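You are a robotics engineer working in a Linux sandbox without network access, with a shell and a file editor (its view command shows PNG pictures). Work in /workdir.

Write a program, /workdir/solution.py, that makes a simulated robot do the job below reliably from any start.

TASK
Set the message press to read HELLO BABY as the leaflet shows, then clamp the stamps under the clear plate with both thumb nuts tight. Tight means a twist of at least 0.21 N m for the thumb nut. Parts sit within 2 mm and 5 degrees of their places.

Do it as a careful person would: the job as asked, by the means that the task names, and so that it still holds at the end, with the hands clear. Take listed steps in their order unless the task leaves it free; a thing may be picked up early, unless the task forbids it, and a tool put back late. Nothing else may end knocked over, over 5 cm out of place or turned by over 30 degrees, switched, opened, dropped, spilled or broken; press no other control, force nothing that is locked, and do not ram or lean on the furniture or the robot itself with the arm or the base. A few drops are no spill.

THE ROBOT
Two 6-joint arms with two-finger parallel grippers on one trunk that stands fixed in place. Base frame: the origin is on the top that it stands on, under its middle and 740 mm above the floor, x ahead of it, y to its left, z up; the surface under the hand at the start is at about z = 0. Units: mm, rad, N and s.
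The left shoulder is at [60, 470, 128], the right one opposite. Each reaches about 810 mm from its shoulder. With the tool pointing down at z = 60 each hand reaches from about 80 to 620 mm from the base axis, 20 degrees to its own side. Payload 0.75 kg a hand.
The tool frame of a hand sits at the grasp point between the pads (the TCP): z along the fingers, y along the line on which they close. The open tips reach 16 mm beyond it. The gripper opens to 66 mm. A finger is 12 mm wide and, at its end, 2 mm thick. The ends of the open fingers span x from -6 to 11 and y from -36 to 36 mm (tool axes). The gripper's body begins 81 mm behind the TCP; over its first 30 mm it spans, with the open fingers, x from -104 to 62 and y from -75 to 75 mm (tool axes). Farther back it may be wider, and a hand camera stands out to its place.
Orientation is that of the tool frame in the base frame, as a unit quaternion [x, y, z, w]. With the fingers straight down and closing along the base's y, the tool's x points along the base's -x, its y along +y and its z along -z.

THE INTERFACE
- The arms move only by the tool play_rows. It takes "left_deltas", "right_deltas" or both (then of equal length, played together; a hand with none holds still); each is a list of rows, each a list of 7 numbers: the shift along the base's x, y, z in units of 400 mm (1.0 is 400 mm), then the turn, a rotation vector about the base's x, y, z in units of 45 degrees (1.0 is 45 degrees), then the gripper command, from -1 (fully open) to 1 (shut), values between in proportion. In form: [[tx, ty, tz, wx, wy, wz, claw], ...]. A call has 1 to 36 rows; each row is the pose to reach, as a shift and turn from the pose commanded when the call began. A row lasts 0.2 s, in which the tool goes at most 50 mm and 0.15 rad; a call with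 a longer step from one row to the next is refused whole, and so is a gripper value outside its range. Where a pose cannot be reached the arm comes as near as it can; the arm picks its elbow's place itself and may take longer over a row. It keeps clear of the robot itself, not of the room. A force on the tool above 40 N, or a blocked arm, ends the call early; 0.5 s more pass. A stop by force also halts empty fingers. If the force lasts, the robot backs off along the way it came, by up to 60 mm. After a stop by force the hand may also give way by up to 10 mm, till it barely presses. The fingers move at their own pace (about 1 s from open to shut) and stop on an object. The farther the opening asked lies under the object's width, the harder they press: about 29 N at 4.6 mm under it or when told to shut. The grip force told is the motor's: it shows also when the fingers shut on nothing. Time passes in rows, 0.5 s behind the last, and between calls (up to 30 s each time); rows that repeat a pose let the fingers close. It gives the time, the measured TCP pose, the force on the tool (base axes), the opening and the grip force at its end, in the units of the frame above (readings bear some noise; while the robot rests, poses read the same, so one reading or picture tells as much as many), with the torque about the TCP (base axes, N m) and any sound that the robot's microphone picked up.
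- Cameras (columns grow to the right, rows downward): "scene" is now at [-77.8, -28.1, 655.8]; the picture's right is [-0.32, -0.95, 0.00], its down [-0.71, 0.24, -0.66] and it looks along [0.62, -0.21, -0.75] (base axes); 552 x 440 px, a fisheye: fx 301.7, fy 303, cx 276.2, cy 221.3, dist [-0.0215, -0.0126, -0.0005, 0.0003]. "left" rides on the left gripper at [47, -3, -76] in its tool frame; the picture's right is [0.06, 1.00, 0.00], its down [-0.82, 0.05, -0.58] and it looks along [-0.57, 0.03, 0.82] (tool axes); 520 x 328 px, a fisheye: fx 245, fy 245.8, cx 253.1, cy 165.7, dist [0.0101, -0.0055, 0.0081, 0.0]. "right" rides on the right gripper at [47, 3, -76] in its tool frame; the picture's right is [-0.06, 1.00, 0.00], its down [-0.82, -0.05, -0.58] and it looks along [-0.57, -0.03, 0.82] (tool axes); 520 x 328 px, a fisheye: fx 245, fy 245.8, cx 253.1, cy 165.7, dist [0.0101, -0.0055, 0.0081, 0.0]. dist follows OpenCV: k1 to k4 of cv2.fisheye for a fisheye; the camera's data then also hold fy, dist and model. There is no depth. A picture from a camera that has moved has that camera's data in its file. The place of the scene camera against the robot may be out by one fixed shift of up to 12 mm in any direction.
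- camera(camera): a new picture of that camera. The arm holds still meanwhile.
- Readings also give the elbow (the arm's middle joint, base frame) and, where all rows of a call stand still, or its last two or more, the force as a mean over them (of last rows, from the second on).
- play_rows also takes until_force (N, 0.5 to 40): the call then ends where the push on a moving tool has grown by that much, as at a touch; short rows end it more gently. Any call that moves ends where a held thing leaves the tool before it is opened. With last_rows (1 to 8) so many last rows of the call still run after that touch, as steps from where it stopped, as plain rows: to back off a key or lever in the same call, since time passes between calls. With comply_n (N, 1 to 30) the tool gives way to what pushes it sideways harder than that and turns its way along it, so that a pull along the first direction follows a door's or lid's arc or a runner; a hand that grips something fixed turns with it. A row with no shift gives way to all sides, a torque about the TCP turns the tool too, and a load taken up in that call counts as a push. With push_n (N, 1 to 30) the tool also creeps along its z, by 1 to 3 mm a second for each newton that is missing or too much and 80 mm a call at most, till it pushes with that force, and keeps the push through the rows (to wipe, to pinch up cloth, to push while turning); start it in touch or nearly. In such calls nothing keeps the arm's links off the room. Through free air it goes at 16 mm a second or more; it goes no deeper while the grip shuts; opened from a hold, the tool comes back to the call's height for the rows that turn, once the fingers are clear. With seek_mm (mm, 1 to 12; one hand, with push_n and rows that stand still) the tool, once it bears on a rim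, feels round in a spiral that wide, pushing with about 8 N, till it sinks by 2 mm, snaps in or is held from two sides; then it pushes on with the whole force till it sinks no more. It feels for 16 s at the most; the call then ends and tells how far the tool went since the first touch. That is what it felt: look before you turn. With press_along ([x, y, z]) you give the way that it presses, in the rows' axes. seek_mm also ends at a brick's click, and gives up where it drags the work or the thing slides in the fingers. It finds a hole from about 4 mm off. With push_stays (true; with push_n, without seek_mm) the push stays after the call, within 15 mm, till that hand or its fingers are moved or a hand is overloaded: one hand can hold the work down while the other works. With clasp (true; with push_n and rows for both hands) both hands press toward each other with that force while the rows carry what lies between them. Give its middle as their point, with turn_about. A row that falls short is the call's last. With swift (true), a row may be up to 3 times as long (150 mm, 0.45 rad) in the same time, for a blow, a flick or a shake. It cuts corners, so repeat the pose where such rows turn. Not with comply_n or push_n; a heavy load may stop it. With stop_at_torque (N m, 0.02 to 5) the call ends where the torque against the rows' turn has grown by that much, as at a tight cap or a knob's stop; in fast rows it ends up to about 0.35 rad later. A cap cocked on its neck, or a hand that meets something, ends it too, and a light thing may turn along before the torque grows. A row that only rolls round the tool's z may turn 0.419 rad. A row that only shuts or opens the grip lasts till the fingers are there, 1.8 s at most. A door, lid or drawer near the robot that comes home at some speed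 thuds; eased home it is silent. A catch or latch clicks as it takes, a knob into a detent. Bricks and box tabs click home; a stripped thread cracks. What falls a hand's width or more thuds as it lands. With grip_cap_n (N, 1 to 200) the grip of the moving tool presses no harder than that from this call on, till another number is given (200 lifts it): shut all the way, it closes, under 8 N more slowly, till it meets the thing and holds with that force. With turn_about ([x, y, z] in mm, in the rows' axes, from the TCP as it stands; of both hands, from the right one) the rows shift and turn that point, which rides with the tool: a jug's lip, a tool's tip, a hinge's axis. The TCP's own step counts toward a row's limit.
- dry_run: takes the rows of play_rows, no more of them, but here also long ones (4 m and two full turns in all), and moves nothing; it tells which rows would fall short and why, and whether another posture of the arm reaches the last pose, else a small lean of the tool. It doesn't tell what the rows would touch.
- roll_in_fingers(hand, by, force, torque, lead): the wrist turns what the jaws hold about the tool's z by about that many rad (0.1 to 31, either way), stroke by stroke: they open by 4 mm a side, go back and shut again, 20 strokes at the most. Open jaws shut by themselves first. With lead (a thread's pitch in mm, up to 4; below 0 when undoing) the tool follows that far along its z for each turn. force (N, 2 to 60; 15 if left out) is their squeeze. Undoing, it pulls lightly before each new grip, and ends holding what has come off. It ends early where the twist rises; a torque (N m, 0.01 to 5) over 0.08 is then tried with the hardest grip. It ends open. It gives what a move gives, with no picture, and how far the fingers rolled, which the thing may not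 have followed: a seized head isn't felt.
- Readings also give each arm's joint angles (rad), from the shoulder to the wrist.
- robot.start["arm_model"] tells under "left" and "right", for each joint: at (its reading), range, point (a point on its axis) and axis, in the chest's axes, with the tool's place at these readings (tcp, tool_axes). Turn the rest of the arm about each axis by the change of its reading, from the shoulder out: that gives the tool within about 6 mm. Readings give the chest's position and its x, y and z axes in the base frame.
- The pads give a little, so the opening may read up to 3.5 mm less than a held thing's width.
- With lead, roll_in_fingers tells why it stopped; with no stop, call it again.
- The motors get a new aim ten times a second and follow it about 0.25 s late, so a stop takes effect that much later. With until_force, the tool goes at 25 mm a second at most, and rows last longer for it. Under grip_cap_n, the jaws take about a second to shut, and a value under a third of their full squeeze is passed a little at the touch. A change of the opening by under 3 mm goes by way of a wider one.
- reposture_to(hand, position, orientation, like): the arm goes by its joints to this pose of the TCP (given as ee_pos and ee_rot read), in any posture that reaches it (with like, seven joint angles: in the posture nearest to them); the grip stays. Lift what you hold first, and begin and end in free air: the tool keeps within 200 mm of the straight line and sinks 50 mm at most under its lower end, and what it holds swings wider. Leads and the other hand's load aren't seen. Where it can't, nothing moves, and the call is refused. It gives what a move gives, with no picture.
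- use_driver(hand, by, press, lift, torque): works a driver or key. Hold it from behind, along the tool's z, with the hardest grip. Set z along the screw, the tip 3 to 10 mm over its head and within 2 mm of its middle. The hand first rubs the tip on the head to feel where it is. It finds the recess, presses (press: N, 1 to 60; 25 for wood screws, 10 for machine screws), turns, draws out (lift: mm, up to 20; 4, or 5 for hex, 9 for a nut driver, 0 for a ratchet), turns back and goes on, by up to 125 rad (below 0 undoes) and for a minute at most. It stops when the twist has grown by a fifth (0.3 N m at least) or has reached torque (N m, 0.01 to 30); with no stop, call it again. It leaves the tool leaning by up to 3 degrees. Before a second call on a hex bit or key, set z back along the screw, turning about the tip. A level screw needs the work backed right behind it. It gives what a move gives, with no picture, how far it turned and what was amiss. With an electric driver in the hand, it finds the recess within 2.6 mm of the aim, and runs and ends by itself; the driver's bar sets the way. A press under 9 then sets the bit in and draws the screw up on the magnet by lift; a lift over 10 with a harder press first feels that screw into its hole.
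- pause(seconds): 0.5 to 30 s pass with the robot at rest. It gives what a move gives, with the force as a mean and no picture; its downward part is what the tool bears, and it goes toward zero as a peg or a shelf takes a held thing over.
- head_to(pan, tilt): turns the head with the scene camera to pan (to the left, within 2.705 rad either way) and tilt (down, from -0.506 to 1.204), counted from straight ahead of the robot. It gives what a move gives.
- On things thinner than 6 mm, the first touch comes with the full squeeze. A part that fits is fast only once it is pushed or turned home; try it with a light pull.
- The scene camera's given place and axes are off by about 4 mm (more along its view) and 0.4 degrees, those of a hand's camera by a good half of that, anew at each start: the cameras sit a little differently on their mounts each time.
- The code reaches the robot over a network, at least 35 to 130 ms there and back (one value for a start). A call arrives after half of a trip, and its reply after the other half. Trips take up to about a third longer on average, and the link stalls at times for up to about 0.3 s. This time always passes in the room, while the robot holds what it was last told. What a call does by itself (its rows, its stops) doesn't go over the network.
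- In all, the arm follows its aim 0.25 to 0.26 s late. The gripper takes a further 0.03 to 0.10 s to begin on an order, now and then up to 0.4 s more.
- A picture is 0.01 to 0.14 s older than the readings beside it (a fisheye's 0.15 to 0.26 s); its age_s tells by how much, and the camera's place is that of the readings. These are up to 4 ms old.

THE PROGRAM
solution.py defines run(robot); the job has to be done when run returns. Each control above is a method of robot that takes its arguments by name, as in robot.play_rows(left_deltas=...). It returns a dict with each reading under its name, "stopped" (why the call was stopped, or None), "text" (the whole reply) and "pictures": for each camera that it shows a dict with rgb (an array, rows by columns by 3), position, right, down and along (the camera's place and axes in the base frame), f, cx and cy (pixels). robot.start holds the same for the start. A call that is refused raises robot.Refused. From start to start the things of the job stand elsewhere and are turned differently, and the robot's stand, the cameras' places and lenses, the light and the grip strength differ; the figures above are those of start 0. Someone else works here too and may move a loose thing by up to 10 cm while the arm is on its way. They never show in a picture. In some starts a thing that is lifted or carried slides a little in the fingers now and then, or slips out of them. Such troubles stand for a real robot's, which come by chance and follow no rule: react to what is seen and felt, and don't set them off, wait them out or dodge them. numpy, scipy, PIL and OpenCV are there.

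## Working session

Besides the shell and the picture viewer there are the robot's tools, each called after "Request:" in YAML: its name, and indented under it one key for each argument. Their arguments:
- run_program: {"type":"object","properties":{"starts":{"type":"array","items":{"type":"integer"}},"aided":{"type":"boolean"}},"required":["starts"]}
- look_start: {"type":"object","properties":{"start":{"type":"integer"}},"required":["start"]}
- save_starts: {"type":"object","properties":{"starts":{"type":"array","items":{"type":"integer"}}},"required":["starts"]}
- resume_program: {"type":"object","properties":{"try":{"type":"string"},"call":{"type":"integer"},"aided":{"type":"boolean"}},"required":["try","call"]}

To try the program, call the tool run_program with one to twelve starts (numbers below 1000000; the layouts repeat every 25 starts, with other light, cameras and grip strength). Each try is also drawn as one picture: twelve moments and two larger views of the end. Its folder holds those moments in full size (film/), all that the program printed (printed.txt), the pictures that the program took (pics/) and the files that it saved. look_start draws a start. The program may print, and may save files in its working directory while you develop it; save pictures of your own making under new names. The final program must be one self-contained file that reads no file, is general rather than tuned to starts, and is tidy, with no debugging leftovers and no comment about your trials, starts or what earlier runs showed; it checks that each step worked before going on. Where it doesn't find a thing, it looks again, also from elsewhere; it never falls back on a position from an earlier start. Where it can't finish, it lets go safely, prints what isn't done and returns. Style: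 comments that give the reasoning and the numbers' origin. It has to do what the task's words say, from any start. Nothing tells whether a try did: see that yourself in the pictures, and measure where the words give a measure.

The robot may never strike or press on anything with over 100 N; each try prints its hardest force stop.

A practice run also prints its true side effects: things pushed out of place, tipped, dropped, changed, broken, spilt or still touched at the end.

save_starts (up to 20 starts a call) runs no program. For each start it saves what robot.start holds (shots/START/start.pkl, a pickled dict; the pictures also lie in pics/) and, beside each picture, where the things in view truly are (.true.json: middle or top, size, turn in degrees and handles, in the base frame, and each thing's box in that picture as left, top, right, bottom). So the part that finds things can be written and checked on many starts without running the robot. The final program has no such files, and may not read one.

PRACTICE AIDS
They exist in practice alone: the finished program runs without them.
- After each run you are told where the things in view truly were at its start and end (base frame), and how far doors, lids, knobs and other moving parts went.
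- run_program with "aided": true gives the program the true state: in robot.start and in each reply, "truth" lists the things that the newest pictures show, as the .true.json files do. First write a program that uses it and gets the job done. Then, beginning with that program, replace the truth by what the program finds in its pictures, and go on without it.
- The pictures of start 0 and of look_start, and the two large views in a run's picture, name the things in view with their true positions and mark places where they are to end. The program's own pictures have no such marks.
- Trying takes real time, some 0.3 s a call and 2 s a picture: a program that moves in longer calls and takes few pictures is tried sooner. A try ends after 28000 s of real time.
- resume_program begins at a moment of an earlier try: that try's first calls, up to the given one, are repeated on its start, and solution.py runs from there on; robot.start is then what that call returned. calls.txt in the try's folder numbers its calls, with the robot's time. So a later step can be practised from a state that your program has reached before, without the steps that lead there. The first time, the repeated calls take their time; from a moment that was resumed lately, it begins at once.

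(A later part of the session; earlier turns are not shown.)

```bash
cd /workdir; cat src/a_geom.py src/b_view.py src/c_models.py
```

```text
import collections
import functools
import itertools
import math

import cv2
import numpy as np
from scipy import ndimage

DEG = math.pi / 180
UP = np.array([0.0, 0.0, 1.0])


class Trouble(Exception):
    """A step did not work; the message tells what was seen or felt."""


# ------------------------------------------------------------------ poses (4 x 4, mm and rad)

def rot(vector):
    return cv2.Rodrigues(np.asarray(vector, float))[0]


def rotvec(matrix):
    return cv2.Rodrigues(np.ascontiguousarray(matrix[:3, :3]))[0].ravel()


def pose(place=(0, 0, 0), axes=np.eye(3)):
    result = np.eye(4)
    result[:3, :3], result[:3, 3] = axes, place
    return result


def flat(x, y, z=0.0, yaw=0.0):
    return pose((x, y, z), rot((0, 0, yaw)))


def inverse(p):
    return pose(-p[:3, :3].T @ p[:3, 3], p[:3, :3].T)


def apply(p, points):
    return np.asarray(points, float) @ p[:3, :3].T + p[:3, 3]


def from_twist(twist):
    return pose(twist[:3], rot(twist[3:]))


def to_twist(p):
    return np.r_[p[:3, 3], rotvec(p)]


def hand_down(yaw=0.0):
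    """The tool's axes with the fingers straight down."""
    return pose(axes=rot((0, 0, yaw)) @ rot((0, math.pi, 0)))


def raised(p, height):
    return pose((0, 0, height)) @ p


def yaw_of(p):
    return math.atan2(p[1, 0], p[0, 0])


def tilt_of(p):
    return math.acos(np.clip(p[2, 2], -1, 1))


def apart(a, b):
    """Distance on the table between two poses."""
    return float(np.hypot(*(a[:2, 3] - b[:2, 3])))


def wrap(angle):
    return (angle + math.pi) % (2 * math.pi) - math.pi


def unit(vectors):
    return vectors / (np.linalg.norm(vectors, axis=-1, keepdims=True) + 1e-12)


def spread(mm, rad):
    """Information matrix of a pose that is known to these standard deviations."""
    return np.diag(1 / np.r_[np.broadcast_to(mm, 3), np.broadcast_to(rad, 3)] ** 2)


def box(p, low, high):
    """A box in the frame p, as the pose of its middle and its half sizes."""
    low, high = np.asarray(low, float), np.asarray(high, float)
    return p @ pose((low + high) / 2), (high - low) / 2


def moved(p, boxes):
    return [(p @ middle, half) for middle, half in boxes]


def corners(boxes):
    signs = np.array(list(itertools.product((1, -1), repeat=3)))
    return np.vstack([apply(middle, signs * half) for middle, half in boxes])


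def column(p, radius, low, high):
    """An upright cylinder, as the four boxes of an octagon."""
    return [box(p @ flat(0, 0, 0, k * 45 * DEG), (-radius, -0.41 * radius, low), (radius, 0.41 * radius, high))
            for k in range(4)]


def clearance(points, boxes):
    """Least distance of the points from the boxes; below zero inside one."""
    if not boxes:
        return np.inf
    middles, halves = map(np.array, zip(*boxes))
    beyond = np.abs(middles[:, :3, :3].swapaxes(1, 2) @ (np.ascontiguousarray(points.T) - middles[:, :3, 3:]))
    beyond -= halves[..., None]
    deepest = beyond.max(axis=1).min()
    return float(deepest if deepest < 0 else np.sqrt((np.maximum(beyond, 0) ** 2).sum(axis=1).min()))


def hidden(points, boxes):
    """Which points (camera frame) lie behind one of the boxes."""
    result = np.zeros(len(points), bool)
    for middle, half in boxes:
        eye = -middle[:3, 3] @ middle[:3, :3]
        rays = points @ middle[:3, :3] + 1e-9
        # The box is shrunk a little so that it does not hide its own outline.
        a, b = (0.15 - half - eye) / rays, (half - 0.15 - eye) / rays
        enter, leave = np.minimum(a, b).max(axis=1), np.maximum(a, b).min(axis=1)
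        result |= (enter < leave) & (enter < 1) & (leave > 0)
    return result


# ------------------------------------------------------------------ pictures and outline fitting

STEP, INK, TEAL, PINK, DARK = range(5)      # what a picture shows across a line of a model


def lines(path, kind, pitch, margin=1.5, closed=False):
    """Samples (place, direction, kind) along a polyline; blur rounds corners, so they are left out."""
    path = np.asarray(path, float)
    samples = []
    for a, b in zip(path, np.roll(path, -1, axis=0) if closed else path[1:]):
        length = np.linalg.norm(b - a)
        inner = max(length - 2 * margin, 0.0)
        count = int(inner / pitch) + 1
        for s in (np.arange(count) + 0.5) / count * inner + (length - inner) / 2:
            samples.append(np.r_[a + (b - a) * s / length, (b - a) / length, kind])
    return np.array(samples)


def rectangle(half_x, half_y, z, kind, pitch, margin=1.5, at=(0, 0)):
    path = [(at[0] + sx * half_x, at[1] + sy * half_y, z) for sx, sy in ((1, 1), (-1, 1), (-1, -1), (1, -1))]
    return lines(path, kind, pitch, margin, closed=True)


def circle(radius, z, kind, count, at=(0, 0)):
    a = np.arange(count) * 2 * math.pi / count
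    c, s, zero = np.cos(a), np.sin(a), np.zeros(count)
    return np.c_[at[0] + radius * c, at[1] + radius * s, zero + z, -s, c, zero, zero + kind]


def placed(p, samples):
    return np.c_[apply(p, samples[:, :3]), samples[:, 3:6] @ p[:3, :3].T, samples[:, 6]]


class View:
    """A picture with its lens, the camera's pose, and a mask of what the fingers cover."""

    def __init__(self, picture):
        self.focal = np.array([picture["f"], picture.get("fy", picture["f"])])
        self.centre = np.array([picture["cx"], picture["cy"]])
        self.bend = np.asarray(picture.get("dist", np.zeros(4)), float)
        axes = np.array([picture["right"], picture["down"], picture["along"]], float).T
        u, _, vt = np.linalg.svd(axes)
        self.pose = pose(picture["position"], u @ vt)
        self.rgb = np.asarray(picture["rgb"], np.float32)
        red, green, blue = np.moveaxis(self.rgb, 2, 0)
        self.grey = self.rgb.mean(axis=2)
        self.layers = np.dstack([self.grey, red - green, blue - green])
        self.size = np.array(self.grey.shape[::-1])
        # The fisheye leaves the corners of the picture black.
        black = ndimage.binary_opening(self.rgb.max(axis=2) < 14, iterations=2)
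        self.covered = ndimage.binary_dilation(black, iterations=4)

    def _bent(self, angle):
        return angle * (1 + sum(k * angle ** (2 * i + 2) for i, k in enumerate(self.bend)))

    def project(self, points):
        """Pixels of points in the camera's frame."""
        radius = np.hypot(points[..., 0], points[..., 1]) + 1e-9
        angle = np.minimum(np.arctan2(radius, points[..., 2]), 1.5)
        return points[..., :2] * (self._bent(angle) / radius)[..., None] * self.focal + self.centre

    def pixels(self, points):
        """Pixels of points in the base frame."""
        return self.project(apply(inverse(self.pose), points))

    def rays(self, pixels):
        plane = (np.asarray(pixels, float) - self.centre) / self.focal
        bent = np.linalg.norm(plane, axis=-1) + 1e-9
        angle = bent
        for _ in range(5):
            angle = angle * bent / self._bent(angle)
        return np.concatenate([plane * (np.sin(angle) / bent)[..., None], np.cos(angle)[..., None]], axis=-1)

    def on_level(self, pixels, height):
        """Where the pixels' rays meet a level plane."""
        rays = self.rays(pixels) @ self.pose[:3, :3].T
        return self.pose[:3, 3] + rays * ((height - self.pose[2, 3]) / np.minimum(rays[..., 2], -1e-3))[..., None]

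    def sample(self, image, pixels):
        grid = pixels.astype(np.float32).reshape(-1, pixels.shape[-2], 2)
        values = cv2.remap(image, grid, None, cv2.INTER_LINEAR, borderMode=cv2.BORDER_REPLICATE)
        return values.reshape(pixels.shape[:-1] + image.shape[2:])

    def shows(self, pixels):
        inside = np.all((pixels > 2) & (pixels < self.size - 3), axis=-1)
        columns, rows = np.moveaxis(np.clip(np.round(pixels), 0, self.size - 1).astype(int), -1, 0)
        return inside & ~self.covered[rows, columns]

    def answers(self, samples, reach):
        """How strongly the picture shows each sample's (camera frame) line, at offsets across it."""
        points, directions, kind = samples[:, :3], samples[:, 3:6], samples[:, 6]
        at = self.project(points)
        along = unit(self.project(points + 0.3 * directions) - at)
        normal = np.c_[along[:, 1], -along[:, 0]]       # to the left, where a signed outline has its inside
        offsets = np.arange(-reach - 4, reach + 4.1, 0.5)
        track = at[:, None] + normal[:, None] * offsets[None, :, None]
        profile = sum(self.sample(self.layers, track + side * along[:, None]) for side in (-1, 0, 1)) / 3
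        slope = ndimage.gaussian_filter1d(profile, 1.3 + reach / 10, axis=1, order=1) * 2
        answer = np.sqrt(slope[..., 0] ** 2 + 2 * (slope[..., 1:] ** 2).sum(axis=2))
        answer[kind == TEAL] = -2 * slope[kind == TEAL, :, 1]
        answer[kind == PINK] = slope[kind == PINK, :, 1]
        answer[kind == DARK] = -slope[kind == DARK, :, 0]
        if np.any(kind == INK):
            # An ink stroke is 1.7 mm wide: the filter is matched to its width in this picture.
            width = 1.7 * self.focal[0] / np.linalg.norm(points[kind == INK], axis=1).mean()
            sigma = max(0.9, 0.35 * width)
            bend = ndimage.gaussian_filter1d(profile[kind == INK, :, 0], 2 * sigma, axis=1, order=2)
            answer[kind == INK] = 4 * sigma * bend
        return at, normal, offsets[7:-7], answer[:, 7:-7]

    def slopes(self, p, local, normal):
        """How far each point moves along its normal, in pixels, per mm and rad of the model's pose."""
        points = apply(p, local)
        at = self.project(points)
        slope = np.stack([np.einsum("ij,ij->i", self.project(points + 0.05 * axis) - at, normal) / 0.05
                          for axis in p[:3, :3].T], axis=1)
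        return np.c_[slope, np.cross(local, slope)]

    def fit(self, samples, guess, prior, reaches=(6, 2, 2), own=(), others=(), start=None):
        """Moves a model (its pose in the camera's frame) till its lines lie on the picture's.

        prior is the information on the guess; own (model frame) and others (camera frame) are boxes
        that may hide lines. Each reach is how many pixels are searched across the lines in one round.
        """
        p, result = guess if start is None else start, Fit(guess, np.zeros((6, 6)), 0.0, 0)
        for reach in reaches:
            points = apply(p, samples[:, :3])
            seen = samples[self.shows(self.project(points)) & ~hidden(points, moved(p, own) + list(others))]
            if len(seen) < 6:
                break
            at, normal, offsets, answer = self.answers(placed(p, seen), reach)
            jacobian, off = self.slopes(p, seen[:, :3], normal), to_twist(inverse(guess) @ p)
            if reach > 3:
                p = p @ from_twist(best_step(answer, offsets, jacobian, prior, off))
                continue
            shift, weight = nearest_peaks(answer, offsets)
            step = np.zeros(6)
            for _ in range(5):
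                # Cauchy weights; neighbouring samples err alike, so each counts as good to 0.7 pixel.
                miss = shift - jacobian @ step
                trust = weight / (1 + (miss / (0.25 * reach)) ** 2) / 0.7 ** 2
                information = jacobian.T @ (jacobian * trust[:, None])
                step += np.linalg.solve(information + prior, jacobian.T @ (trust * miss) - prior @ (off + step))
            p = p @ from_twist(step)
            result = Fit(p, information, float(np.mean(weight * np.exp(-0.5 * (miss / 0.8) ** 2))), len(seen))
        return result


def best_step(answer, offsets, jacobian, prior, off):
    """Random search for the step that most lines favour together, so that no single one traps the fit."""
    merit = np.clip(answer, -3, 30)
    merit = np.pad(merit / (np.abs(merit) + 8), ((0, 0), (1, 1)))
    # Steps are drawn from the prior, narrowed so that the lines stay within the offsets searched.
    width = np.linalg.inv(prior + jacobian.T @ jacobian / len(jacobian) * (2.5 / offsets[-1]) ** 2)
    middle, random, best = np.zeros(6), np.random.default_rng(0), (-np.inf, None)
    for _ in range(5):
        steps = middle + random.standard_normal((800, 6)) @ np.linalg.cholesky(width).T
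        steps[0] = middle if best[1] is None else best[1]
        places = np.clip(np.round((steps @ jacobian.T - offsets[0]) * 2).astype(int) + 1, 0, merit.shape[1] - 1)
        scores = merit[np.arange(len(merit)), places].sum(axis=1)
        scores -= 0.5 * np.einsum("ij,jk,ik->i", steps + off, prior, steps + off)
        top = steps[np.argsort(-scores)[:20]]
        best, middle = (scores.max(), top[0]), top[:5].mean(axis=0)
        width = 0.2 * width + 0.8 * np.cov(top.T)
    return best[1]


def nearest_peaks(answer, offsets):
    """The offset of the likeliest line for each sample, and a weight (zero: none found)."""
    peaks = (answer[:, 1:-1] >= answer[:, :-2]) & (answer[:, 1:-1] > answer[:, 2:])
    merit = peaks * np.sqrt(np.clip(answer[:, 1:-1], 0, 25)) * np.exp(-0.5 * (offsets[1:-1] / (0.6 * offsets[-1])) ** 2)
    best, rows = merit.argmax(axis=1) + 1, np.arange(len(answer))
    before, top, after = answer[rows, best - 1], answer[rows, best], answer[rows, best + 1]
    shift = offsets[best] + np.clip(0.25 * (before - after) / (before - 2 * top + after - 1e-9), -0.5, 0.5)
    # The grain gives slopes of about 1 grey level a pixel; from 6 on an edge counts in full.
    return shift, np.clip((top - 1.2) / 5, 0, 1) * (merit.max(axis=1) > 0)


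class Fit:
    """A fitted pose, its information matrix, the share of lines that agree, and how many were in view."""

    def __init__(self, p, information, quality, count):
        self.pose, self.information, self.quality, self.count = p, information, quality, count


# ------------------------------------------------------------------ the things, in mm
# All sizes were measured in close pictures from the hand cameras.

# A fingertip ends 16.6 mm beyond the TCP and its middle lies 3.3 mm toward the camera.
TIPS = np.array([3.3, 0.0, 16.6])


def finger_lines(opening):
    """The three straight outlines of each finger that the hand's camera sees (tool frame)."""
    outlines = (((7.3, 0.05, 16.6), (1.7, 0.05, 16.6), 1.2), ((-5.7, 1.2, 4.8), (-17.8, 4.6, -28.8), 3),
                ((15.4, 17.3, -18.6), (10.2, 6.9, 6.6), 2.3))
    samples = []
    for side in (1, -1):
        for a, b, pitch in outlines:
            ends = (np.array([a, b]) + (0, opening / 2, 0)) * (1, side, 1)
            samples.append(lines(ends[::side], DARK, pitch, margin=0))
    return np.vstack(samples)


def finger_slice(opening, side, back):
    """Corners of a finger's cross-section so far behind its tip."""
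    half, inner, outer = 4.9 + 0.36 * back, opening / 2 + 0.1 * back, opening / 2 + 2.8 + 0.41 * back
    narrow = 4.9 + 0.21 * back
    return np.array([(TIPS[0] + x, side * y, TIPS[2] - back)
                     for x, y in ((-half, inner), (half, inner), (narrow, outer), (-narrow, outer))])


@functools.cache
def hand_points(opening):
    """Points all over the fingers, the gripper's cross-shaped body, its camera and the wrist (tool frame)."""
    slices = [finger_slice(opening, side, back) for side in (1, -1) for back in (0, 4, 8, 13, 20, 30, 45, 65)]
    fingers = np.vstack(slices + [(s + np.roll(s, 1, axis=0)) / 2 for s in slices])
    body = [(x, y, z) for xs, ys, zs in (((-30, 0, 30), range(-75, 76, 15), (-81, -111)),
                                         (np.linspace(-104, 62, 11), (-25, 0, 25), (-81, -111)),
                                         ((35, 62), (-22, 0, 22), (-68,)),
                                         ((-35, 0, 35), (-35, 0, 35), (-145, -180, -215)))
            for x in xs for y in ys for z in zs]
    return np.vstack([fingers, body])


# A stamp's frame lies under its foot; x is the letter's up and y its left.
HEAD = box(np.eye(4), (-12.85, -10.75, 5), (12.85, 10.75, 22))
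FOOT = box(np.eye(4), (-9, -6.5, 0), (9, 6.5, 5))
FACE = 22.0

# Each letter's strokes, as (right, up) from the middle of the face.
LETTERS = {
    "A": [[(-6.2, -8.3), (0, 8.3), (6.2, -8.3)], [(-4.2, -3.1), (4.2, -3.1)]],
    "B": [[(-5.2, 0), (2.3, 0), (4.7, 2.2), (4.7, 6.1), (2.3, 8.3), (-5.2, 8.3), (-5.2, -8.3), (2.6, -8.3),
           (5.7, -6), (5.7, -2.3), (2.3, 0)]],
    "E": [[(5.2, 8.3), (-5.2, 8.3), (-5.2, -8.3), (5.2, -8.3)], [(-5.2, 0), (3.1, 0)]],
    "F": [[(5.2, 8.3), (-5.2, 8.3), (-5.2, -8.3)], [(-5.2, 0), (3.1, 0)]],
    "H": [[(-5.2, 8.3), (-5.2, -8.3)], [(5.2, 8.3), (5.2, -8.3)], [(-5.2, 0), (5.2, 0)]],
    "L": [[(-5.2, 8.3), (-5.2, -8.3), (5.2, -8.3)]],
    "O": [[(-2.6, 8.3), (2.6, 8.3), (5.7, 5), (5.7, -5), (2.6, -8.3), (-2.6, -8.3), (-5.7, -5), (-5.7, 5),
           (-2.6, 8.3)]],
    "R": [[(-5.2, -8.3), (-5.2, 8.3), (2.6, 8.3), (5.2, 6.1), (5.2, 2.4), (2.6, 0.2), (-5.2, 0.2)],
          [(-0.3, 0.2), (5.3, -8.3)]],
    "V": [[(-6.2, 8.3), (0, -8.3), (6.2, 8.3)]],
    "Y": [[(-5.7, 8.3), (0, 0), (5.7, 8.3)], [(0, 0), (0, -8.3)]],
}


def strokes(letter):
    """A letter's strokes in the stamp's frame; they print 3 % smaller than drawn above."""
    return [np.array([(0.967 * up, -0.972 * right, FACE) for right, up in stroke]) for stroke in LETTERS.get(letter, ())]


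def edges(block, pitch):
    middle, (x, y, z) = block
    uprights = [lines([(a * x, b * y, -z), (a * x, b * y, z)], STEP, pitch, 2) for a in (1, -1) for b in (1, -1)]
    return placed(middle, np.vstack([rectangle(x, y, side * z, STEP, pitch, 2) for side in (1, -1)] + uprights))


@functools.cache
def stamp_lines(letter, foot=False):
    """The head's edges and the letter's strokes; the foot shows only on a stamp that has tipped over."""
    parts = [edges(HEAD, 2.5)] + [lines(stroke, INK, 1.5, 1.3) for stroke in strokes(letter)]
    return np.vstack(parts + [edges(FOOT, 2)[edges(FOOT, 2)[:, 2] < 4.9]] * foot)


# The press's frame lies on the table under its middle, with x away from the robot.
DECK, SEAT = 22.0, 11.0         # heights of the deck, and of a seated stamp's lowest point
POCKETS = [(21.95, (2 - i) * 25.57) for i in range(5)] + [(-21.95, (1.5 - i) * 25.57) for i in range(4)]


def press_lines(eye, letters=""):
    """The deck, its brackets, the letters set so far and the other pockets, as seen from eye (press frame)."""
    samples = [rectangle(43.95, 100, DECK, STEP, 5, 4)]
    for at, letter in zip(POCKETS, letters):
        face = stamp_lines(letter)[stamp_lines(letter)[:, 2] > FACE - 0.1]
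        samples.append(placed(flat(*at, SEAT), face[::2]))
    for at in POCKETS[len(letters):]:
        ledge = rectangle(10.9, 9.3, DECK - 7.9, DARK, 4.5, 2, at)
        rays = eye - ledge[:, :3]
        hiding = (rays[:, 0] * ledge[:, 4] - rays[:, 1] * ledge[:, 3]) / rays[:, 2] * 7.9
        samples += [rectangle(13.2, 11.4, DECK, DARK, 4.5, 3, at), ledge[hiding < 1.4]]
    bracket = np.array([(44.5, 76), (54.95, 76), (54.95, 112), (24, 112), (24, 100.5)])
    for signs in itertools.product((1, -1), repeat=2):
        samples.append(lines(np.c_[bracket * signs, np.full(5, DECK - 1.9)], STEP, 5, 2))
    return np.vstack(samples)


def facing(samples, eye):
    """Which samples of a level outline lie on its side toward the eye."""
    rays = eye - samples[:, :3]
    return rays[:, 0] * samples[:, 4] > rays[:, 1] * samples[:, 3]


# The plate's frame lies under its middle, with y along it as on the press.
STUDS = [(0, 84), (0, -84)]
KNOB = box(np.eye(4), (-12, -12, 21.5), (12, 12, 35))
SHEET = box(np.eye(4), (-39, -99, 0), (39, 99, 4))


def plate_lines(eye):
    upper, lower = circle(13.7, 33.5, TEAL, 28), circle(13.7, 21.7, TEAL, 28)
    holes = [circle(3.6, 1.7, STEP, 10, at) for at in STUDS]
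    return np.vstack([rectangle(39.2, 99, 1, STEP, 6, 8), upper[~facing(upper, eye)], lower[facing(lower, eye)], *holes])


# A nut is a disc with eight lobes, one of them along x, on a narrower hub.
NUT = box(np.eye(4), (-12, -12, 0), (12, 12, 15))


def nut_lines(eye):
    def ring(z, kind):
        angles = (np.arange(8)[:, None] * 45 + (-15, -7, 0, 7, 15)).ravel() * DEG + np.array([[0], [0.01]])
        radii = 13.25 + 1.1 * np.abs(np.cos(4 * angles))
        at, ahead = np.stack([radii * np.cos(angles), radii * np.sin(angles), np.full(angles.shape, z)], axis=-1)
        return np.c_[at, unit(ahead - at), np.full(len(at), kind)]

    near = facing(ring(15, PINK), eye)
    return np.vstack([ring(15, PINK)[~near], ring(15, STEP)[near], ring(5, PINK)[near], circle(3.14, 15, DARK, 12)])


def press_boxes(p):
    """The base plate, the deck in its brackets, and the two studs on their posts."""
    posts = [box(p @ flat(*at), (-r, -r, 0), (r, r, top)) for at in STUDS for r, top in ((9, 33), (3, 49))]
    return [box(p, (-64, -122, 0), (64, 122, 8)), box(p, (-55, -112, 0), (55, 112, 20)),
            box(p, (-44, -100, 0), (44, 100, DECK))] + posts


def leaflet_box(p, depth, margin=0):
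    """The leaflet is 420 mm wide and leans back by 193 mm over 265 mm; p lies on its lower edge."""
    return box(p @ pose(axes=rot((0, math.atan2(193, 265), 0))), (0, -210 - margin, 0), (depth, 210 + margin, 328))


# The robot's own parts: the mast leans back from its collar and flange; an arm's base has a housing behind it.
FLANGE = column(flat(0, 0), 40, 0, 60) + column(flat(0, 0), 52, 0, 30)
MAST = FLANGE + column(pose((0, 0, 70), rot((0, -0.3, 0))), 29, -20, 450)


def base_boxes(shoulder):
    p = flat(*shoulder[:2])
    return column(p, 78, 0, 175) + column(p, 105, 0, 20) + [box(p, (-200, -55, 0), (0, 55, 75))]
```

```bash
cd /workdir; cat src/d_kin.py src/e_arm.py
```

```text
# ------------------------------------------------------------------ an arm's geometry

JOINTS = [0, 1, 3, 4, 5, 6]     # the readings list seven joints, of which the third is fixed


class Linkage:
    """Waist, shoulder, elbow and a roll-pitch-roll wrist, with the sizes of the robot's arm model."""

    def __init__(self, model, chest):
        points = np.array(model["point"])[JOINTS] + chest
        self.limits = np.array(model["range"])[JOINTS]
        self.hand = float(np.sign(model["axis"][0][2]))
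        self.shoulder = points[1]
        reach = points[2] - points[1]
        self.upper = np.linalg.norm(reach)
        self.crank = math.atan2((reach @ rot((0, 0, self.hand * model["at"][0])))[0], reach[2]) - model["at"][1]
        self.fore = np.linalg.norm(points[4] - points[2])
        self.tool = np.linalg.norm(np.array(model["tcp"]) + chest - points[4])

    def frames(self, q):
        """The frames behind the waist, shoulder, elbow, forearm roll and wrist, and the tool's."""
        s = self.hand
        steps = (pose(self.shoulder, rot((0, 0, s * q[0]))), pose(axes=rot((0, q[1], 0))),
                 pose(self.upper * np.array([math.sin(self.crank), 0, math.cos(self.crank)]), rot((0, q[2], 0))),
                 flat(0, 0, self.fore, s * q[3]), pose(axes=rot((0, q[4], 0))), flat(0, 0, self.tool, s * q[5]))
        return list(itertools.accumulate(steps, np.matmul))

    def forward(self, q):
        return self.frames(q)[-1]

    def jacobian(self, q):
        frames = self.frames(q)
        axes = np.array([f[:3, 1] if i in (1, 2, 4) else self.hand * f[:3, 2] for i, f in enumerate(frames)])
        return np.c_[np.cross(axes, frames[-1][:3, 3] - np.array([f[:3, 3] for f in frames])), axes].T

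    def backward(self, p):
        """Joint angles with the elbow up, or None beyond the arm's length."""
        x, y, z = p[:3, 3] - self.tool * p[:3, 2] - self.shoulder
        waist, out = math.atan2(y, x), math.hypot(x, y)
        length = math.hypot(out, z)
        cosine = (length ** 2 - self.upper ** 2 - self.fore ** 2) / (2 * self.upper * self.fore)
        if abs(cosine) >= 1:
            return None
        bend = math.acos(cosine)
        lift = math.atan2(out, z) - math.atan2(self.fore * math.sin(bend), self.upper + self.fore * cosine)
        wrist = (rot((0, 0, waist)) @ rot((0, lift + bend, 0))).T @ p[:3, :3]
        return np.array([self.hand * waist, lift - self.crank, bend + self.crank,
                         self.hand * math.atan2(wrist[1, 2], wrist[0, 2]), math.acos(np.clip(wrist[2, 2], -1, 1)),
                         self.hand * math.atan2(wrist[2, 1], -wrist[2, 0])])

    def loads(self, q):
        """Measures of the weight's lever on the upper arm, the forearm and the hand."""
        frames = self.frames(q)
        lever = np.cross(frames[-1][:3, 2], UP)
        return np.array([math.sin(q[1] + self.crank), math.sin(q[1] + q[2]),
                         -self.hand * lever @ frames[3][:3, 2], -lever @ frames[4][:3, 1]])



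# ------------------------------------------------------------------ moving a soft arm

FULL_OPENING = 66.0
ROW_MM, ROW_RAD = 42.0, 0.125       # a full step; the robot takes 50 mm and 0.15 rad a row
READING_ERROR = 1.3e-3              # the joints are read in steps of 1.5 mrad


class Arm:
    """One arm with its camera. Poses are where the tool truly is, as far as the camera has shown."""

    def __init__(self, robot, name):
        self.robot, self.name = robot, name
        self.link = Linkage(robot.start["arm_model"][name], np.array(robot.start["chest position"]))
        self.reply = robot.start
        self.q = self.reading()
        # A joint moves only once its aim leads it by this much (rad); the first guess is refined on the way.
        self.friction = np.array([4.2, 10.0, 8.5, 3.0, 3.0, 4.0]) * 1e-3
        self.way = np.zeros(6)
        self.doubt = np.array([np.full(6, 0.005 ** 2), np.zeros(6), (0.2 * self.friction) ** 2])
        self.aim = self.aim_for(self.q, self.way)
        self.asked, self.touching = FULL_OPENING, False
        self.load, self.held = None, None       # what the fingers hold, and its pose in the tool's frame
        self.errors = np.zeros(10)
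        self.base = np.eye(4)           # the robot's base frame on the scene camera's map
        self.mount = inverse(self.link.forward(self.q)) @ View(robot.start["pictures"][name]).pose

    def reading(self):
        return np.array(self.reply[self.name + "_joint angles"])[JOINTS]

    @property
    def opening(self):
        return self.reply[self.name + "_grip_width"]

    @property
    def pose(self):
        return self.pose_at(self.q)

    @property
    def held_up(self):
        """How far the hand stays above where it was sent, in mm."""
        return self.pose_at(self.reading())[2, 3] - self.pose[2, 3]

    @property
    def shoulder(self):
        return apply(self.base, self.link.shoulder)

    def bend(self, q):
        """True minus read joint angles: six offsets, and four gives that grow with the load."""
        (upper, fore, twist, hand), errors = self.link.loads(q), self.errors
        return errors[:6] + (0, errors[6] * upper + errors[7] * fore, errors[8] * (fore - 1), errors[9] * twist,
                             errors[9] * hand, 0)

    def pose_at(self, q):
        return self.base @ self.link.forward(q + self.bend(q))

    def takes(self, q, margin):
        """Whether q keeps a margin from the joints' limits, and from a straight elbow or wrist."""
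        inside = np.all((q > self.link.limits[:, 0] + margin) & (q < self.link.limits[:, 1] - margin))
        return inside and q[2] - self.link.crank > 0.16 + 2 * margin and q[4] > 0.1 + 2 * margin and abs(q[3]) < 1.7

    def joints_for(self, p, margin=0.06):
        """The readings that put the tool at p, or None."""
        q = self.link.backward(inverse(self.base) @ p)
        if q is None:
            return None
        q = q - self.bend(q)
        return q if self.takes(q, margin) else None

    def aim_for(self, q, way):
        """The command that holds the joints at q: against their sag, and against the friction of their last way."""
        upper, fore, twist, hand = self.link.loads(q)
        sag = np.array([0, 15 * upper + 7.5 * fore, 11 * fore, 8 * twist, 10 * hand, 0]) * 1e-3
        return self.link.forward(q - sag + self.friction * way)

    def straight(self, start, p):
        """Joint path along a straight line of the tool, or None."""
        first = self.pose_at(start)
        shift, turn = p[:3, 3] - first[:3, 3], rotvec(p[:3, :3] @ first[:3, :3].T)
        count = 1 + int(max(np.linalg.norm(shift) / 15, np.linalg.norm(turn) / 0.1))
        path = [start]
        for share in np.arange(1, count + 1) / count:
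            q = self.joints_for(pose(first[:3, 3] + share * shift, rot(share * turn) @ first[:3, :3]), 0.02)
            if q is None or np.abs(q - path[-1]).max() > 0.6:
                return None
            path.append(q)
        return path[1:]

    def go(self, *poses, **options):
        """Moves in straight lines through the poses."""
        path = [self.q]
        for p in poses:
            part = self.straight(path[-1], p)
            if part is None:
                raise Trouble(f"the {self.name} arm does not reach {np.round(p[:3, 3])}")
            path += part
        self.follow(path, **options)

    def follow(self, path, pace=1.0, **options):
        """Moves along a joint path, easing in and out so that the joints do not swing past its end."""
        frames = [self.link.forward(q) for q in path]
        steps = [to_twist(inverse(a) @ b) for a, b in zip(frames, frames[1:])]
        length = np.cumsum([0] + [1e-6 + max(np.linalg.norm(s[:3]) / ROW_MM, np.linalg.norm(s[3:]) / ROW_RAD)
                                  for s in steps])
        marks, step = [length[-1]], 0.06
        while marks[-1] > step:
            marks.append(marks[-1] - step)
            step = min(2.2 * step, pace, 0.3 + 0.5 * marks[-1])
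        self.play([np.array([np.interp(mark, length, joint) for joint in np.transpose(path)]) for mark in marks[::-1]],
                  **options)

    def rows(self, aims):
        return {self.name + "_deltas": [[*map(float, (a[:3, 3] - self.aim[:3, 3]) / 400),
                                         *map(float, rotvec(a[:3, :3] @ self.aim[:3, :3].T) / (45 * DEG)),
                                         1 - 2 * self.asked / FULL_OPENING] for a in aims]}

    def may_follow(self, path):
        """Whether the robot, which keeps clear of itself by its own measure, would follow this joint path."""
        aims = [self.aim_for(q, 0) for q in path[::-1][::1 + len(path) // 30][::-1]]
        return "fall short" not in self.robot.dry_run(**self.rows(aims))["text"]

    def play(self, path, opening=None, touching=False, rest=1, **options):
        """Plays one row for each joint vector. With touching, the hand may be held back by what it meets."""
        self.asked = self.asked if opening is None else opening
        before, way_before, q, aims = self.q, self.way, self.q, [self.aim]
        for after in path:
            self.way = np.where(np.abs(after - q) > 2e-4, np.sign(after - q), self.way)
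            q, last = after, aims[-1]
            step = to_twist(inverse(last) @ self.aim_for(q, self.way))
            parts = 1 + int(max(np.linalg.norm(step[:3]) / 49, np.linalg.norm(step[3:]) / 0.147))
            aims += [last @ from_twist(step * (i + 1) / parts) for i in range(parts)]
        aims = aims[1:] + aims[-1:] * rest
        for first in range(0, len(aims), 36):
            self.reply = self.robot.play_rows(**self.rows(aims[first:first + 36]), **options)
            self.aim = aims[first:first + 36][-1]
            if self.reply["stopped"] or "out of reach" in self.reply["text"]:
                self.lose_track()
                raise Trouble(f"the {self.name} arm was stopped: {self.reply['stopped'] or 'out of reach'}")
        self.touching = touching
        if touching:
            self.q = q
        else:
            self.settle(q, self.way - way_before, np.linalg.norm(q - before))

    def settle(self, planned, turned, travel):
        """A Kalman filter for each joint weighs plan against reading, and learns the friction from reversals."""
        place, both, friction = self.doubt
        place = place + 2 * turned * both + turned ** 2 * friction + 0.0004 ** 2 + (0.006 * min(travel, 1)) ** 2
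        both = both + turned * friction
        surprise, total = self.reading() - planned, place + READING_ERROR ** 2
        self.q = planned + place / total * surprise
        self.friction = np.clip(self.friction - both / total * np.clip(surprise, -0.006, 0.006), 1e-3, 0.02)
        self.doubt = np.array([place - place ** 2 / total, both - place * both / total,
                               friction - both ** 2 / total + 0.0001 ** 2])
        self.aim = self.aim_for(self.q, self.way)

    def lose_track(self):
        """After a stop or one of the robot's own routines, the command lies near the readings."""
        self.q, self.way = self.reading(), np.zeros(6)
        self.aim = self.aim_for(self.q, self.way)
        self.doubt[:2] = ((0.02 ** 2,), (0,))

    def grip(self, opening, **options):
        """Moves only the fingers; such a row lasts till they are there."""
        self.asked = opening
        row = [0.0] * 6 + [1 - 2 * opening / FULL_OPENING]
        self.reply = self.robot.play_rows(**{self.name + "_deltas": [row, row]}, **options)

    def look(self):
        """A picture of the hand's camera, placed by the joints and with the fingers masked."""
        view = View(self.robot.camera(camera=self.name)["pictures"][self.name])
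        view.pose = self.pose_at(self.reading() if self.touching else self.q) @ self.mount
        self.mask_fingers(view, self.opening)
        return view

    def mask_fingers(self, view, opening):
        mask = np.zeros(view.grey.shape, np.uint8)
        for side in (1, -1):
            points = np.vstack([finger_slice(opening, side, back) for back in range(0, 60, 6)])
            outline = view.project(apply(inverse(self.mount), points))
            cv2.fillConvexPoly(mask, cv2.convexHull(outline.round().astype(np.int32)), 1)
        view.covered = view.covered | (cv2.dilate(mask, np.ones((7, 7), np.uint8)) > 0)
```

```bash
cd /workdir; cat src/f_survey.py src/g_routes.py src/h_calibrate.py
```

```text
# ------------------------------------------------------------------ the table, from the scene camera

CELL = 2.0                                  # mm a cell of the map; the picture resolves about as much
MAP = np.stack(np.meshgrid(np.arange(-200, 760, CELL), np.arange(-660, 660, CELL), indexing="ij"), axis=-1)
SURE = 0.035                                # a patch this pink is most likely a stamp; fainter ones are mostly glare


def tints(rgb, table):
    """Lightness, teal, pink and blue against the table's colour, as log ratios: free of light and colour cast."""
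    red, green, blue = np.moveaxis(np.log((rgb + 8) / (table + 8)), -1, 0)
    return (red + green + blue) / 3, green - red, red + blue - 2 * green, blue - red


def matches(layer, parts, yaw):
    """The layer's weighted means over groups of rectangles (x0, x1, y0, y1), laid at each cell with this yaw."""
    reach = max(math.hypot(max(map(abs, r[:2])), max(map(abs, r[2:]))) for _, group in parts for r in group)
    steps = np.arange(-int(reach / CELL) - 1, int(reach / CELL) + 2) * CELL
    x, y = np.moveaxis(np.stack(np.meshgrid(steps, steps, indexing="ij"), axis=-1) @ rot((0, 0, yaw))[:2, :2], -1, 0)
    kernel = np.zeros(x.shape, np.float32)
    for weight, group in parts:
        inside = np.any([(x > x0) & (x < x1) & (y > y0) & (y < y1) for x0, x1, y0, y1 in group], axis=0)
        kernel += weight * inside / inside.sum()
    return cv2.filter2D(layer.astype(np.float32), -1, kernel, borderType=cv2.BORDER_CONSTANT)


def best_match(layer, parts, yaws, bonus=0.0):
    """The best score of a pattern, and its pose."""
    best = (-np.inf, None)
    for yaw in np.asarray(yaws) * DEG:
        scores = matches(layer, parts, yaw) + bonus
        cell = np.unravel_index(scores.argmax(), scores.shape)
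        best = max(best, (scores[cell], flat(*MAP[cell], 0, yaw)), key=lambda found: found[0])
    return best


def mirrored(*rectangles):
    return [(*sorted((a * x0, a * x1)), *sorted((b * y0, b * y1)))
            for x0, x1, y0, y1 in rectangles for a in (1, -1) for b in (1, -1)]


class Survey:
    """What one picture shows, read off maps of the table from straight above."""

    def __init__(self, view):
        self.view = view
        middle = (np.abs(MAP[..., 0] - 230) < 300) & (np.abs(MAP[..., 1]) < 450)
        pixels = self.pixels(0)
        self.table = np.median(view.sample(view.rgb, pixels)[middle & view.shows(pixels)], axis=0)

    def pixels(self, height):
        return self.view.pixels(np.dstack([MAP, np.full(MAP.shape[:2], float(height))]))

    def maps(self, height):
        pixels = self.pixels(height)
        shown = self.view.shows(pixels)
        return [layer * shown for layer in tints(self.view.sample(self.view.rgb, pixels), self.table)]

    def teal(self, height):
        light, teal, _, _ = self.maps(height)
        return np.clip((teal - 0.08) / 0.1, 0, 1) * (light > -0.7)

    def cover(self, boxes):
        """From here on, what these boxes hide in the picture is left out."""
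        mask = np.zeros(self.view.grey.shape, np.uint8)
        shares = np.array(list(itertools.product((-1, 1), np.linspace(-1, 1, 5), np.linspace(-1, 1, 5))))
        for middle, half in boxes:
            outline = self.view.pixels(apply(middle, shares * half))
            cv2.fillConvexPoly(mask, cv2.convexHull(outline.round().astype(np.int32)), 1)
        self.view.covered = self.view.covered | (mask > 0)

    def press(self):
        """The press, by the four teal brackets round its grey deck."""
        parts = ((1, mirrored((44, 55, 76, 112), (24, 55, 100, 112))),
                 (-1, mirrored((0, 41, 0, 97), (0, 60, 0, 70), (0, 18, 0, 118))))
        score, p = best_match(self.teal(20), parts, range(-45, 46, 3))
        if score < 0.25:
            return None
        guess = inverse(self.view.pose) @ p
        fit = self.view.fit(press_lines(inverse(guess)[:3, 3]), guess, spread((3, 3, 8), (1e-4, 1e-4, 0.03)), (2, 2, 2))
        return self.view.pose @ fit.pose

    def trays(self):
        """The trays are the large teal patches: 104 x 148 mm, less their pockets."""
        count, labels, stats, _ = cv2.connectedComponentsWithStats((self.teal(12) > 0.5).astype(np.uint8))
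        found = []
        for label in range(1, count):
            if 7000 < stats[label, cv2.CC_STAT_AREA] * CELL ** 2 < 30000:
                middle, size, angle = cv2.minAreaRect(MAP[labels == label].astype(np.float32))
                found.append(box(flat(*middle, 0, angle * DEG), (-size[0] / 2, -size[1] / 2, 0),
                                 (size[0] / 2, size[1] / 2, 12)))
        return found

    def leaflet(self):
        """The leaflet's lower edge: a step to lighter and bluer paper, 420 mm long, with print behind it."""
        light, _, _, blue = self.maps(0)
        # Dark places, as the parked hands, are no paper.
        usable = ndimage.minimum_filter(self.view.shows(self.pixels(0)) & (light > -0.8), 7, mode="constant")
        step = sum(np.clip((np.roll(layer, -3, axis=0) - np.roll(layer, 3, axis=0)) / 0.05, -1, 1) / 2
                   for layer in (light, blue))
        grain = np.clip(np.abs(light - cv2.GaussianBlur(light, (0, 0), 3)) / 0.04 - 0.3, 0, 1)
        printed = matches(grain * usable, ((1, [(30, 110, -170, 170)]), (-1, [(-40, -15, -170, 170)])), 0)
        parts = ((1, [(-4, 4, -210, 210)]), (-0.5, [(-4, 4, -294, -214), (-4, 4, 214, 294)]))
        score, p = best_match(step * usable, parts, np.arange(-30, 30.1, 1.5), np.minimum(printed, 0.4))
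        return p if score > 0.95 else None

    def plate(self):
        """On the table the plate looks dark, with a teal knob in its middle."""
        dark = np.clip((-self.maps(2)[0] - 0.2) / 0.3, 0, 1)
        knob = matches(self.teal(28), ((1, [(-9, 9, -9, 9)]),), 0)
        parts = ((1, mirrored((0, 38, 30, 98))), (-1, mirrored((42, 54, 0, 110), (0, 54, 102, 114))))
        score, p = best_match(dark, parts, range(0, 180, 4), 0.5 * knob)
        return p if score > 0.9 else None

    def small_things(self):
        """(strength, kind, pose) of each pink patch: a nut is vivid, a stamp faint but for its letter."""
        light, _, pink, _ = self.maps(17)
        pink = cv2.GaussianBlur(pink * (light > -0.9), (0, 0), 0.8)
        vivid = cv2.GaussianBlur(np.clip(pink, 0, 0.6), (0, 0), 3)
        faint = np.clip(pink, 0, 0.2)
        # Whatever is wider than 60 mm is light or floor, not a thing.
        faint -= cv2.morphologyEx(cv2.GaussianBlur(faint, (0, 0), 2), cv2.MORPH_OPEN, np.ones((30, 30), np.uint8))
        faint = cv2.GaussianBlur(faint, (0, 0), 3.5)
        found = []
        for kind, layer, least, width in (("nut", vivid, 0.33, 26), ("stamp", faint, 0.02, 22)):
            peaks = (layer == ndimage.maximum_filter(layer, 9)) & (layer > least)
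            for strength, place in sorted(zip(layer[peaks], map(tuple, MAP[peaks])), reverse=True):
                if all(apart(flat(*place), p) > width for _, _, p in found):
                    found.append((float(strength), kind, flat(*place)))
        return found


# ------------------------------------------------------------------ ways through the room

TABLE = box(np.eye(4), (-2000, -2000, -100), (2000, 2000, 0))


def robot_boxes(arms):
    return moved(arms[0].base, MAST) + [b for arm in arms for b in moved(arm.base, base_boxes(arm.link.shoulder))]


class Space:
    """What one arm has to keep clear of: the given boxes, the table, the mast and its own base."""

    def __init__(self, arm, boxes, load=None):
        self.arm, self.load = arm, np.zeros((0, 3)) if load is None else load
        self.mast = moved(arm.base, MAST)
        self.boxes = boxes + [TABLE]
        self.body = robot_boxes([arm])
        # Ways lead 14 mm above all low things: a load that slips has then not far to fall.
        tops = [middle[2, 3] + np.abs(middle[2, :3]) @ half for middle, half in boxes]
        self.ceiling = 14 + max([top for top in tops if top < 100], default=50)

    def points(self, p, opening):
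        return apply(p, np.vstack([hand_points(round(opening)), self.load]))

    def gaps(self, q, opening):
        """Clearance from the room, and from the robot itself, which counts the forearm (35 mm thick) too."""
        frames = self.arm.link.frames(q)
        forearm = apply(self.arm.base, np.linspace(frames[2][:3, 3], frames[3][:3, 3], 12))
        points = self.points(self.arm.pose_at(q), opening)
        return clearance(points, self.boxes), min(clearance(points, self.body), clearance(forearm, self.mast) - 35)

    def gap(self, q, opening):
        return min(self.gaps(q, opening))

    def aloft(self, q):
        """The way from q up over the low things; at the arm's full length it also draws in."""
        p = self.arm.pose_at(q)
        rise = self.ceiling - self.points(p, FULL_OPENING)[:, 2].min()
        if rise < 3:
            return []
        inward = unit((self.arm.shoulder - p[:3, 3]) * (1, 1, 0))
        for share in (0, 0.2, 0.5, 1):
            path = self.arm.straight(q, pose(rise * (UP + share * inward)) @ p)
            if path:
                return path
        return []

    def across(self, a, b):
        """Joint path along a straight line of the TCP, with the hand rolling evenly, or None."""
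        first, last = self.arm.pose_at(a), self.arm.pose_at(b)
        count = 2 + int(max(np.linalg.norm(last[:3, 3] - first[:3, 3]) / 20, np.abs(b - a).max() / 0.12))
        path = []
        for share in np.arange(1, count) / count:
            q, between = a + share * (b - a), first + share * (last - first)
            along = unit(between[:3, 2])
            side = unit(np.cross(along, (1, 0, 0)))
            found = self.arm.link.backward(inverse(self.arm.base) @ pose(
                between[:3, 3], np.array([np.cross(side, along), side, along]).T))
            if found is None:
                return None
            path.append(np.r_[(found - self.arm.bend(found))[:5], q[5]])
        return path + [b] if all(self.arm.takes(q, 0.02) for q in path) else None

    def swing(self, a, b):
        count = 2 + int(np.abs(b - a).max() / 0.06)
        return list(np.linspace(a, b, count)[1:])

    def drawn_in(self, q, radius, height):
        """The joints that hold the hand straight down, this far out in the direction that the arm has at q."""
        direction = self.arm.link.hand * q[0]
        place = self.arm.link.shoulder * (1, 1, 0) + (radius * math.cos(direction), radius * math.sin(direction), height)
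        return np.r_[self.arm.link.backward(pose(place) @ hand_down(direction))[:5], q[5]]

    def route(self, goal, opening):
        """The shortest of a few ways to the joints goal that keeps 12 mm clear, or else the clearest."""
        start = self.arm.q
        up, down = self.aloft(start), self.aloft(goal)
        a, b = ([start] + up)[-1], ([goal] + down)[-1]
        wanted = min(12, self.gap(a, opening) - 1, self.gap(b, opening) - 1)
        stops = [[]] + [[self.drawn_in(q, radius, height) for q in ends] for radius, height in
                        ((400, 150), (320, 150), (400, 280), (280, 250))
                        for ends in ([a], [b], [np.r_[a[:5], b[5]]], [np.r_[b[:5], a[5]]], [a, b])]
        best = (-np.inf, None)
        for between, join in itertools.product(stops, (self.across, self.swing)):
            parts = [join(*ends) for ends in itertools.pairwise([a, *between, b])]
            if None in parts:
                continue
            middle = list(itertools.chain(*parts))
            best = max(best, (min(self.gap(q, opening) for q in middle), middle), key=lambda way: way[0])
            if best[0] >= wanted:
                break
        if best[0] < min(wanted, 2):
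            raise Trouble(f"no clear way for the {self.arm.name} arm")
        return [start] + up + best[1] + ([goal] + down)[-2::-1]

    def travel(self, p, opening=None, pace=1.0):
        goal = self.arm.joints_for(p, 0.02)
        if goal is None:
            raise Trouble(f"the {self.arm.name} arm does not reach {np.round(p[:3, 3])}")
        width = self.arm.opening if opening is None else max(opening, self.arm.opening)
        self.arm.follow(self.route(goal, width), pace, opening=opening)

    def viewpoint(self, target, depth, yaws=range(0, 360, 45), leans=(0, 20, 35, -20)):
        """The handiest pose that has the target this far ahead of the open fingers, or None."""
        outward = unit((target - self.arm.shoulder) * (1, 1, 0))
        best = (np.inf, None)
        for yaw, lean in itertools.product(yaws, leans):
            p = pose(target, rot(np.cross(outward, UP) * lean * DEG)) @ hand_down(yaw * DEG) @ pose((10, 0, -depth))
            q = self.arm.joints_for(p, 0.1)
            if q is None:
                continue
            cost = leans.index(lean) * 2 + np.abs(q - self.arm.q).max()
            if cost < best[0] and self.gap(q, FULL_OPENING) > 20:
                best = (cost, p)
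        return best[1]


# ------------------------------------------------------------------ learning where an arm truly is

def seat_camera(arm):
    """The camera sits a few mm off its given place; the fingers in its first picture tell by how much."""
    view = View(arm.robot.start["pictures"][arm.name])
    fit = view.fit(finger_lines(arm.opening), inverse(arm.mount), spread(2.5, 0.004), (12, 8, 4, 2, 2))
    arm.mount = inverse(fit.pose)


def bracket_search(view, guess, doubt, seed):
    """Random search, with this covariance, for the pose that puts the press's four brackets on teal."""
    teal = np.log((view.rgb[..., 1] + 8) / (view.rgb[..., 0] + 8))
    teal = np.clip((teal - np.percentile(teal[~view.covered], 35)) / 0.1 - 1, 0, 1) * (view.grey > 45) * ~view.covered
    on = [(50, y, 18) for y in (80, 88, 96, 106)] + [(x, 106, 18) for x in (27, 34, 42)]
    off = [(36, 84, 20), (28, 92, 20), (50, 60, 18), (8, 106, 18), (68, 90, 8), (68, 115, 8), (40, 126, 8)]
    points = np.vstack([np.array(on + off) * (a, b, 1) for a in (1, -1) for b in (1, -1)])
    weights = np.tile([1] * len(on) + [-1] * len(off), 4)
    random, best, root = np.random.default_rng(seed), np.zeros(6), np.linalg.cholesky(doubt)
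    for narrowing, blur in ((1.2, 4), (0.7, 3), (0.4, 2.5), (0.25, 2), (0.15, 1.5), (0.1, 1.5)):
        draws = best + random.standard_normal((3000, 6)) * narrowing
        draws[0] = best
        errors = draws @ root.T
        pixels = view.project(apply(guess, points + np.cross(errors[:, None, 3:], points) + errors[:, None, :3]))
        found = view.sample(cv2.GaussianBlur(teal.astype(np.float32), (0, 0), blur), pixels) * view.shows(pixels)
        best = draws[np.argmax(found @ weights - 0.15 * (draws ** 2).sum(axis=1))]
    return guess @ from_twist(root @ best)


class Calibration:
    """Least squares for an arm's joint errors and for its base's place on the map, from fits of the press."""

    # The wrist's offsets make up most of the 2 to 6 degrees that the tool may be off; the gives come from its weight.
    USUAL = np.array([0, 0, 0, 0, 0, 0, 0.004, -0.003, -0.015, -0.003, 0, 0, 0])
    WIDTHS = np.array([0.018, 0.015, 0.015, 0.06, 0.04, 0.06, 0.005, 0.005, 0.005, 0.005, 7, 7, 0.01])
    SCATTER = np.linalg.inv(spread(0.7, 0.004))     # what the joints' steps and friction add to each fit's error

    def __init__(self, arm, press):
        self.arm, self.press, self.sightings = arm, press, []
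        self.values, self.doubt = self.USUAL, np.eye(13)
        self.set(self.values)

    def set(self, values):
        self.arm.errors = values[:10]
        self.arm.base = self.press @ flat(values[10], values[11], 0, values[12]) @ inverse(self.press)

    def miss(self, values, q, seen):
        """How far the press, as seen from the camera at q, lies from where these values would have it."""
        self.set(values)
        return to_twist(inverse(self.arm.pose_at(q) @ self.arm.mount @ seen) @ self.press)

    def misses(self, values):
        parts = [(values - self.USUAL) / self.WIDTHS]
        for q, fit in self.sightings:
            scatter = 4 * np.linalg.inv(fit.information + 1e-6 * np.eye(6)) + self.SCATTER
            miss = np.linalg.solve(np.linalg.cholesky(scatter), self.miss(values, q, fit.pose))
            parts.append(miss / (1 + miss @ miss / 40) ** 0.25)
        return np.concatenate(parts)

    def slopes(self, function):
        steps = np.array([function(self.values + 0.01 * step) for step in np.diag(self.WIDTHS)])
        return (steps - function(self.values)).T / 0.01

    def add(self, view):
        """Finds the press in a picture, as far off as the values are still in doubt, and learns from it."""
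        guess = inverse(view.pose) @ self.press
        slopes = self.slopes(lambda values: self.miss(values, self.arm.q, guess))
        doubt = slopes @ self.doubt @ slopes.T + 6 * self.SCATTER
        for seed in range(4):
            start = bracket_search(view, guess, doubt, seed)
            fit = view.fit(press_lines(inverse(start)[:3, 3]), guess, np.linalg.inv(4 * doubt), (8, 4, 2, 2), start=start)
            note("calibrate", self.arm.name, seed, fit.quality, fit.count, to_twist(inverse(guess) @ fit.pose))  # DEV
            if fit.quality > 0.55 and fit.count > 80:
                self.sightings.append((self.arm.q, fit))
                break
        for _ in range(6):
            slopes = self.slopes(self.misses)
            self.doubt = np.linalg.inv(slopes.T @ slopes)
            self.values = self.values - self.doubt @ slopes.T @ self.misses(self.values) * self.WIDTHS
        self.set(self.values)


def calibrate(arm, press, boxes):
    """Looks at the press with the hand turned and leaning in several ways, till five pictures fit well."""
    calibration, side = Calibration(arm, press), math.copysign(1, arm.shoulder[1])
    for yaw, lean, depth in ((-80, 0, 135), (-170, 0, 110), (-110, 15, 100), (-40, 22, 100), (20, -10, 85),
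                             (-135, 15, 130), (60, 10, 110), (-90, 0, 150), (0, 20, 140)):
        space = Space(arm, boxes)
        p = space.viewpoint(apply(press, (0, 10 * side, DECK)), depth, [side * yaw], (lean, lean + 14, lean + 28))
        if p is not None and len(calibration.sightings) < 5:
            space.travel(p, FULL_OPENING)
            calibration.add(arm.look())
    note("errors", arm.errors * 1e3, arm.base[:2, 3], arm.friction * 1e3)  # DEV
    if len(calibration.sightings) < 3:
        raise Trouble(f"the {arm.name} hand's camera does not find the press")
```

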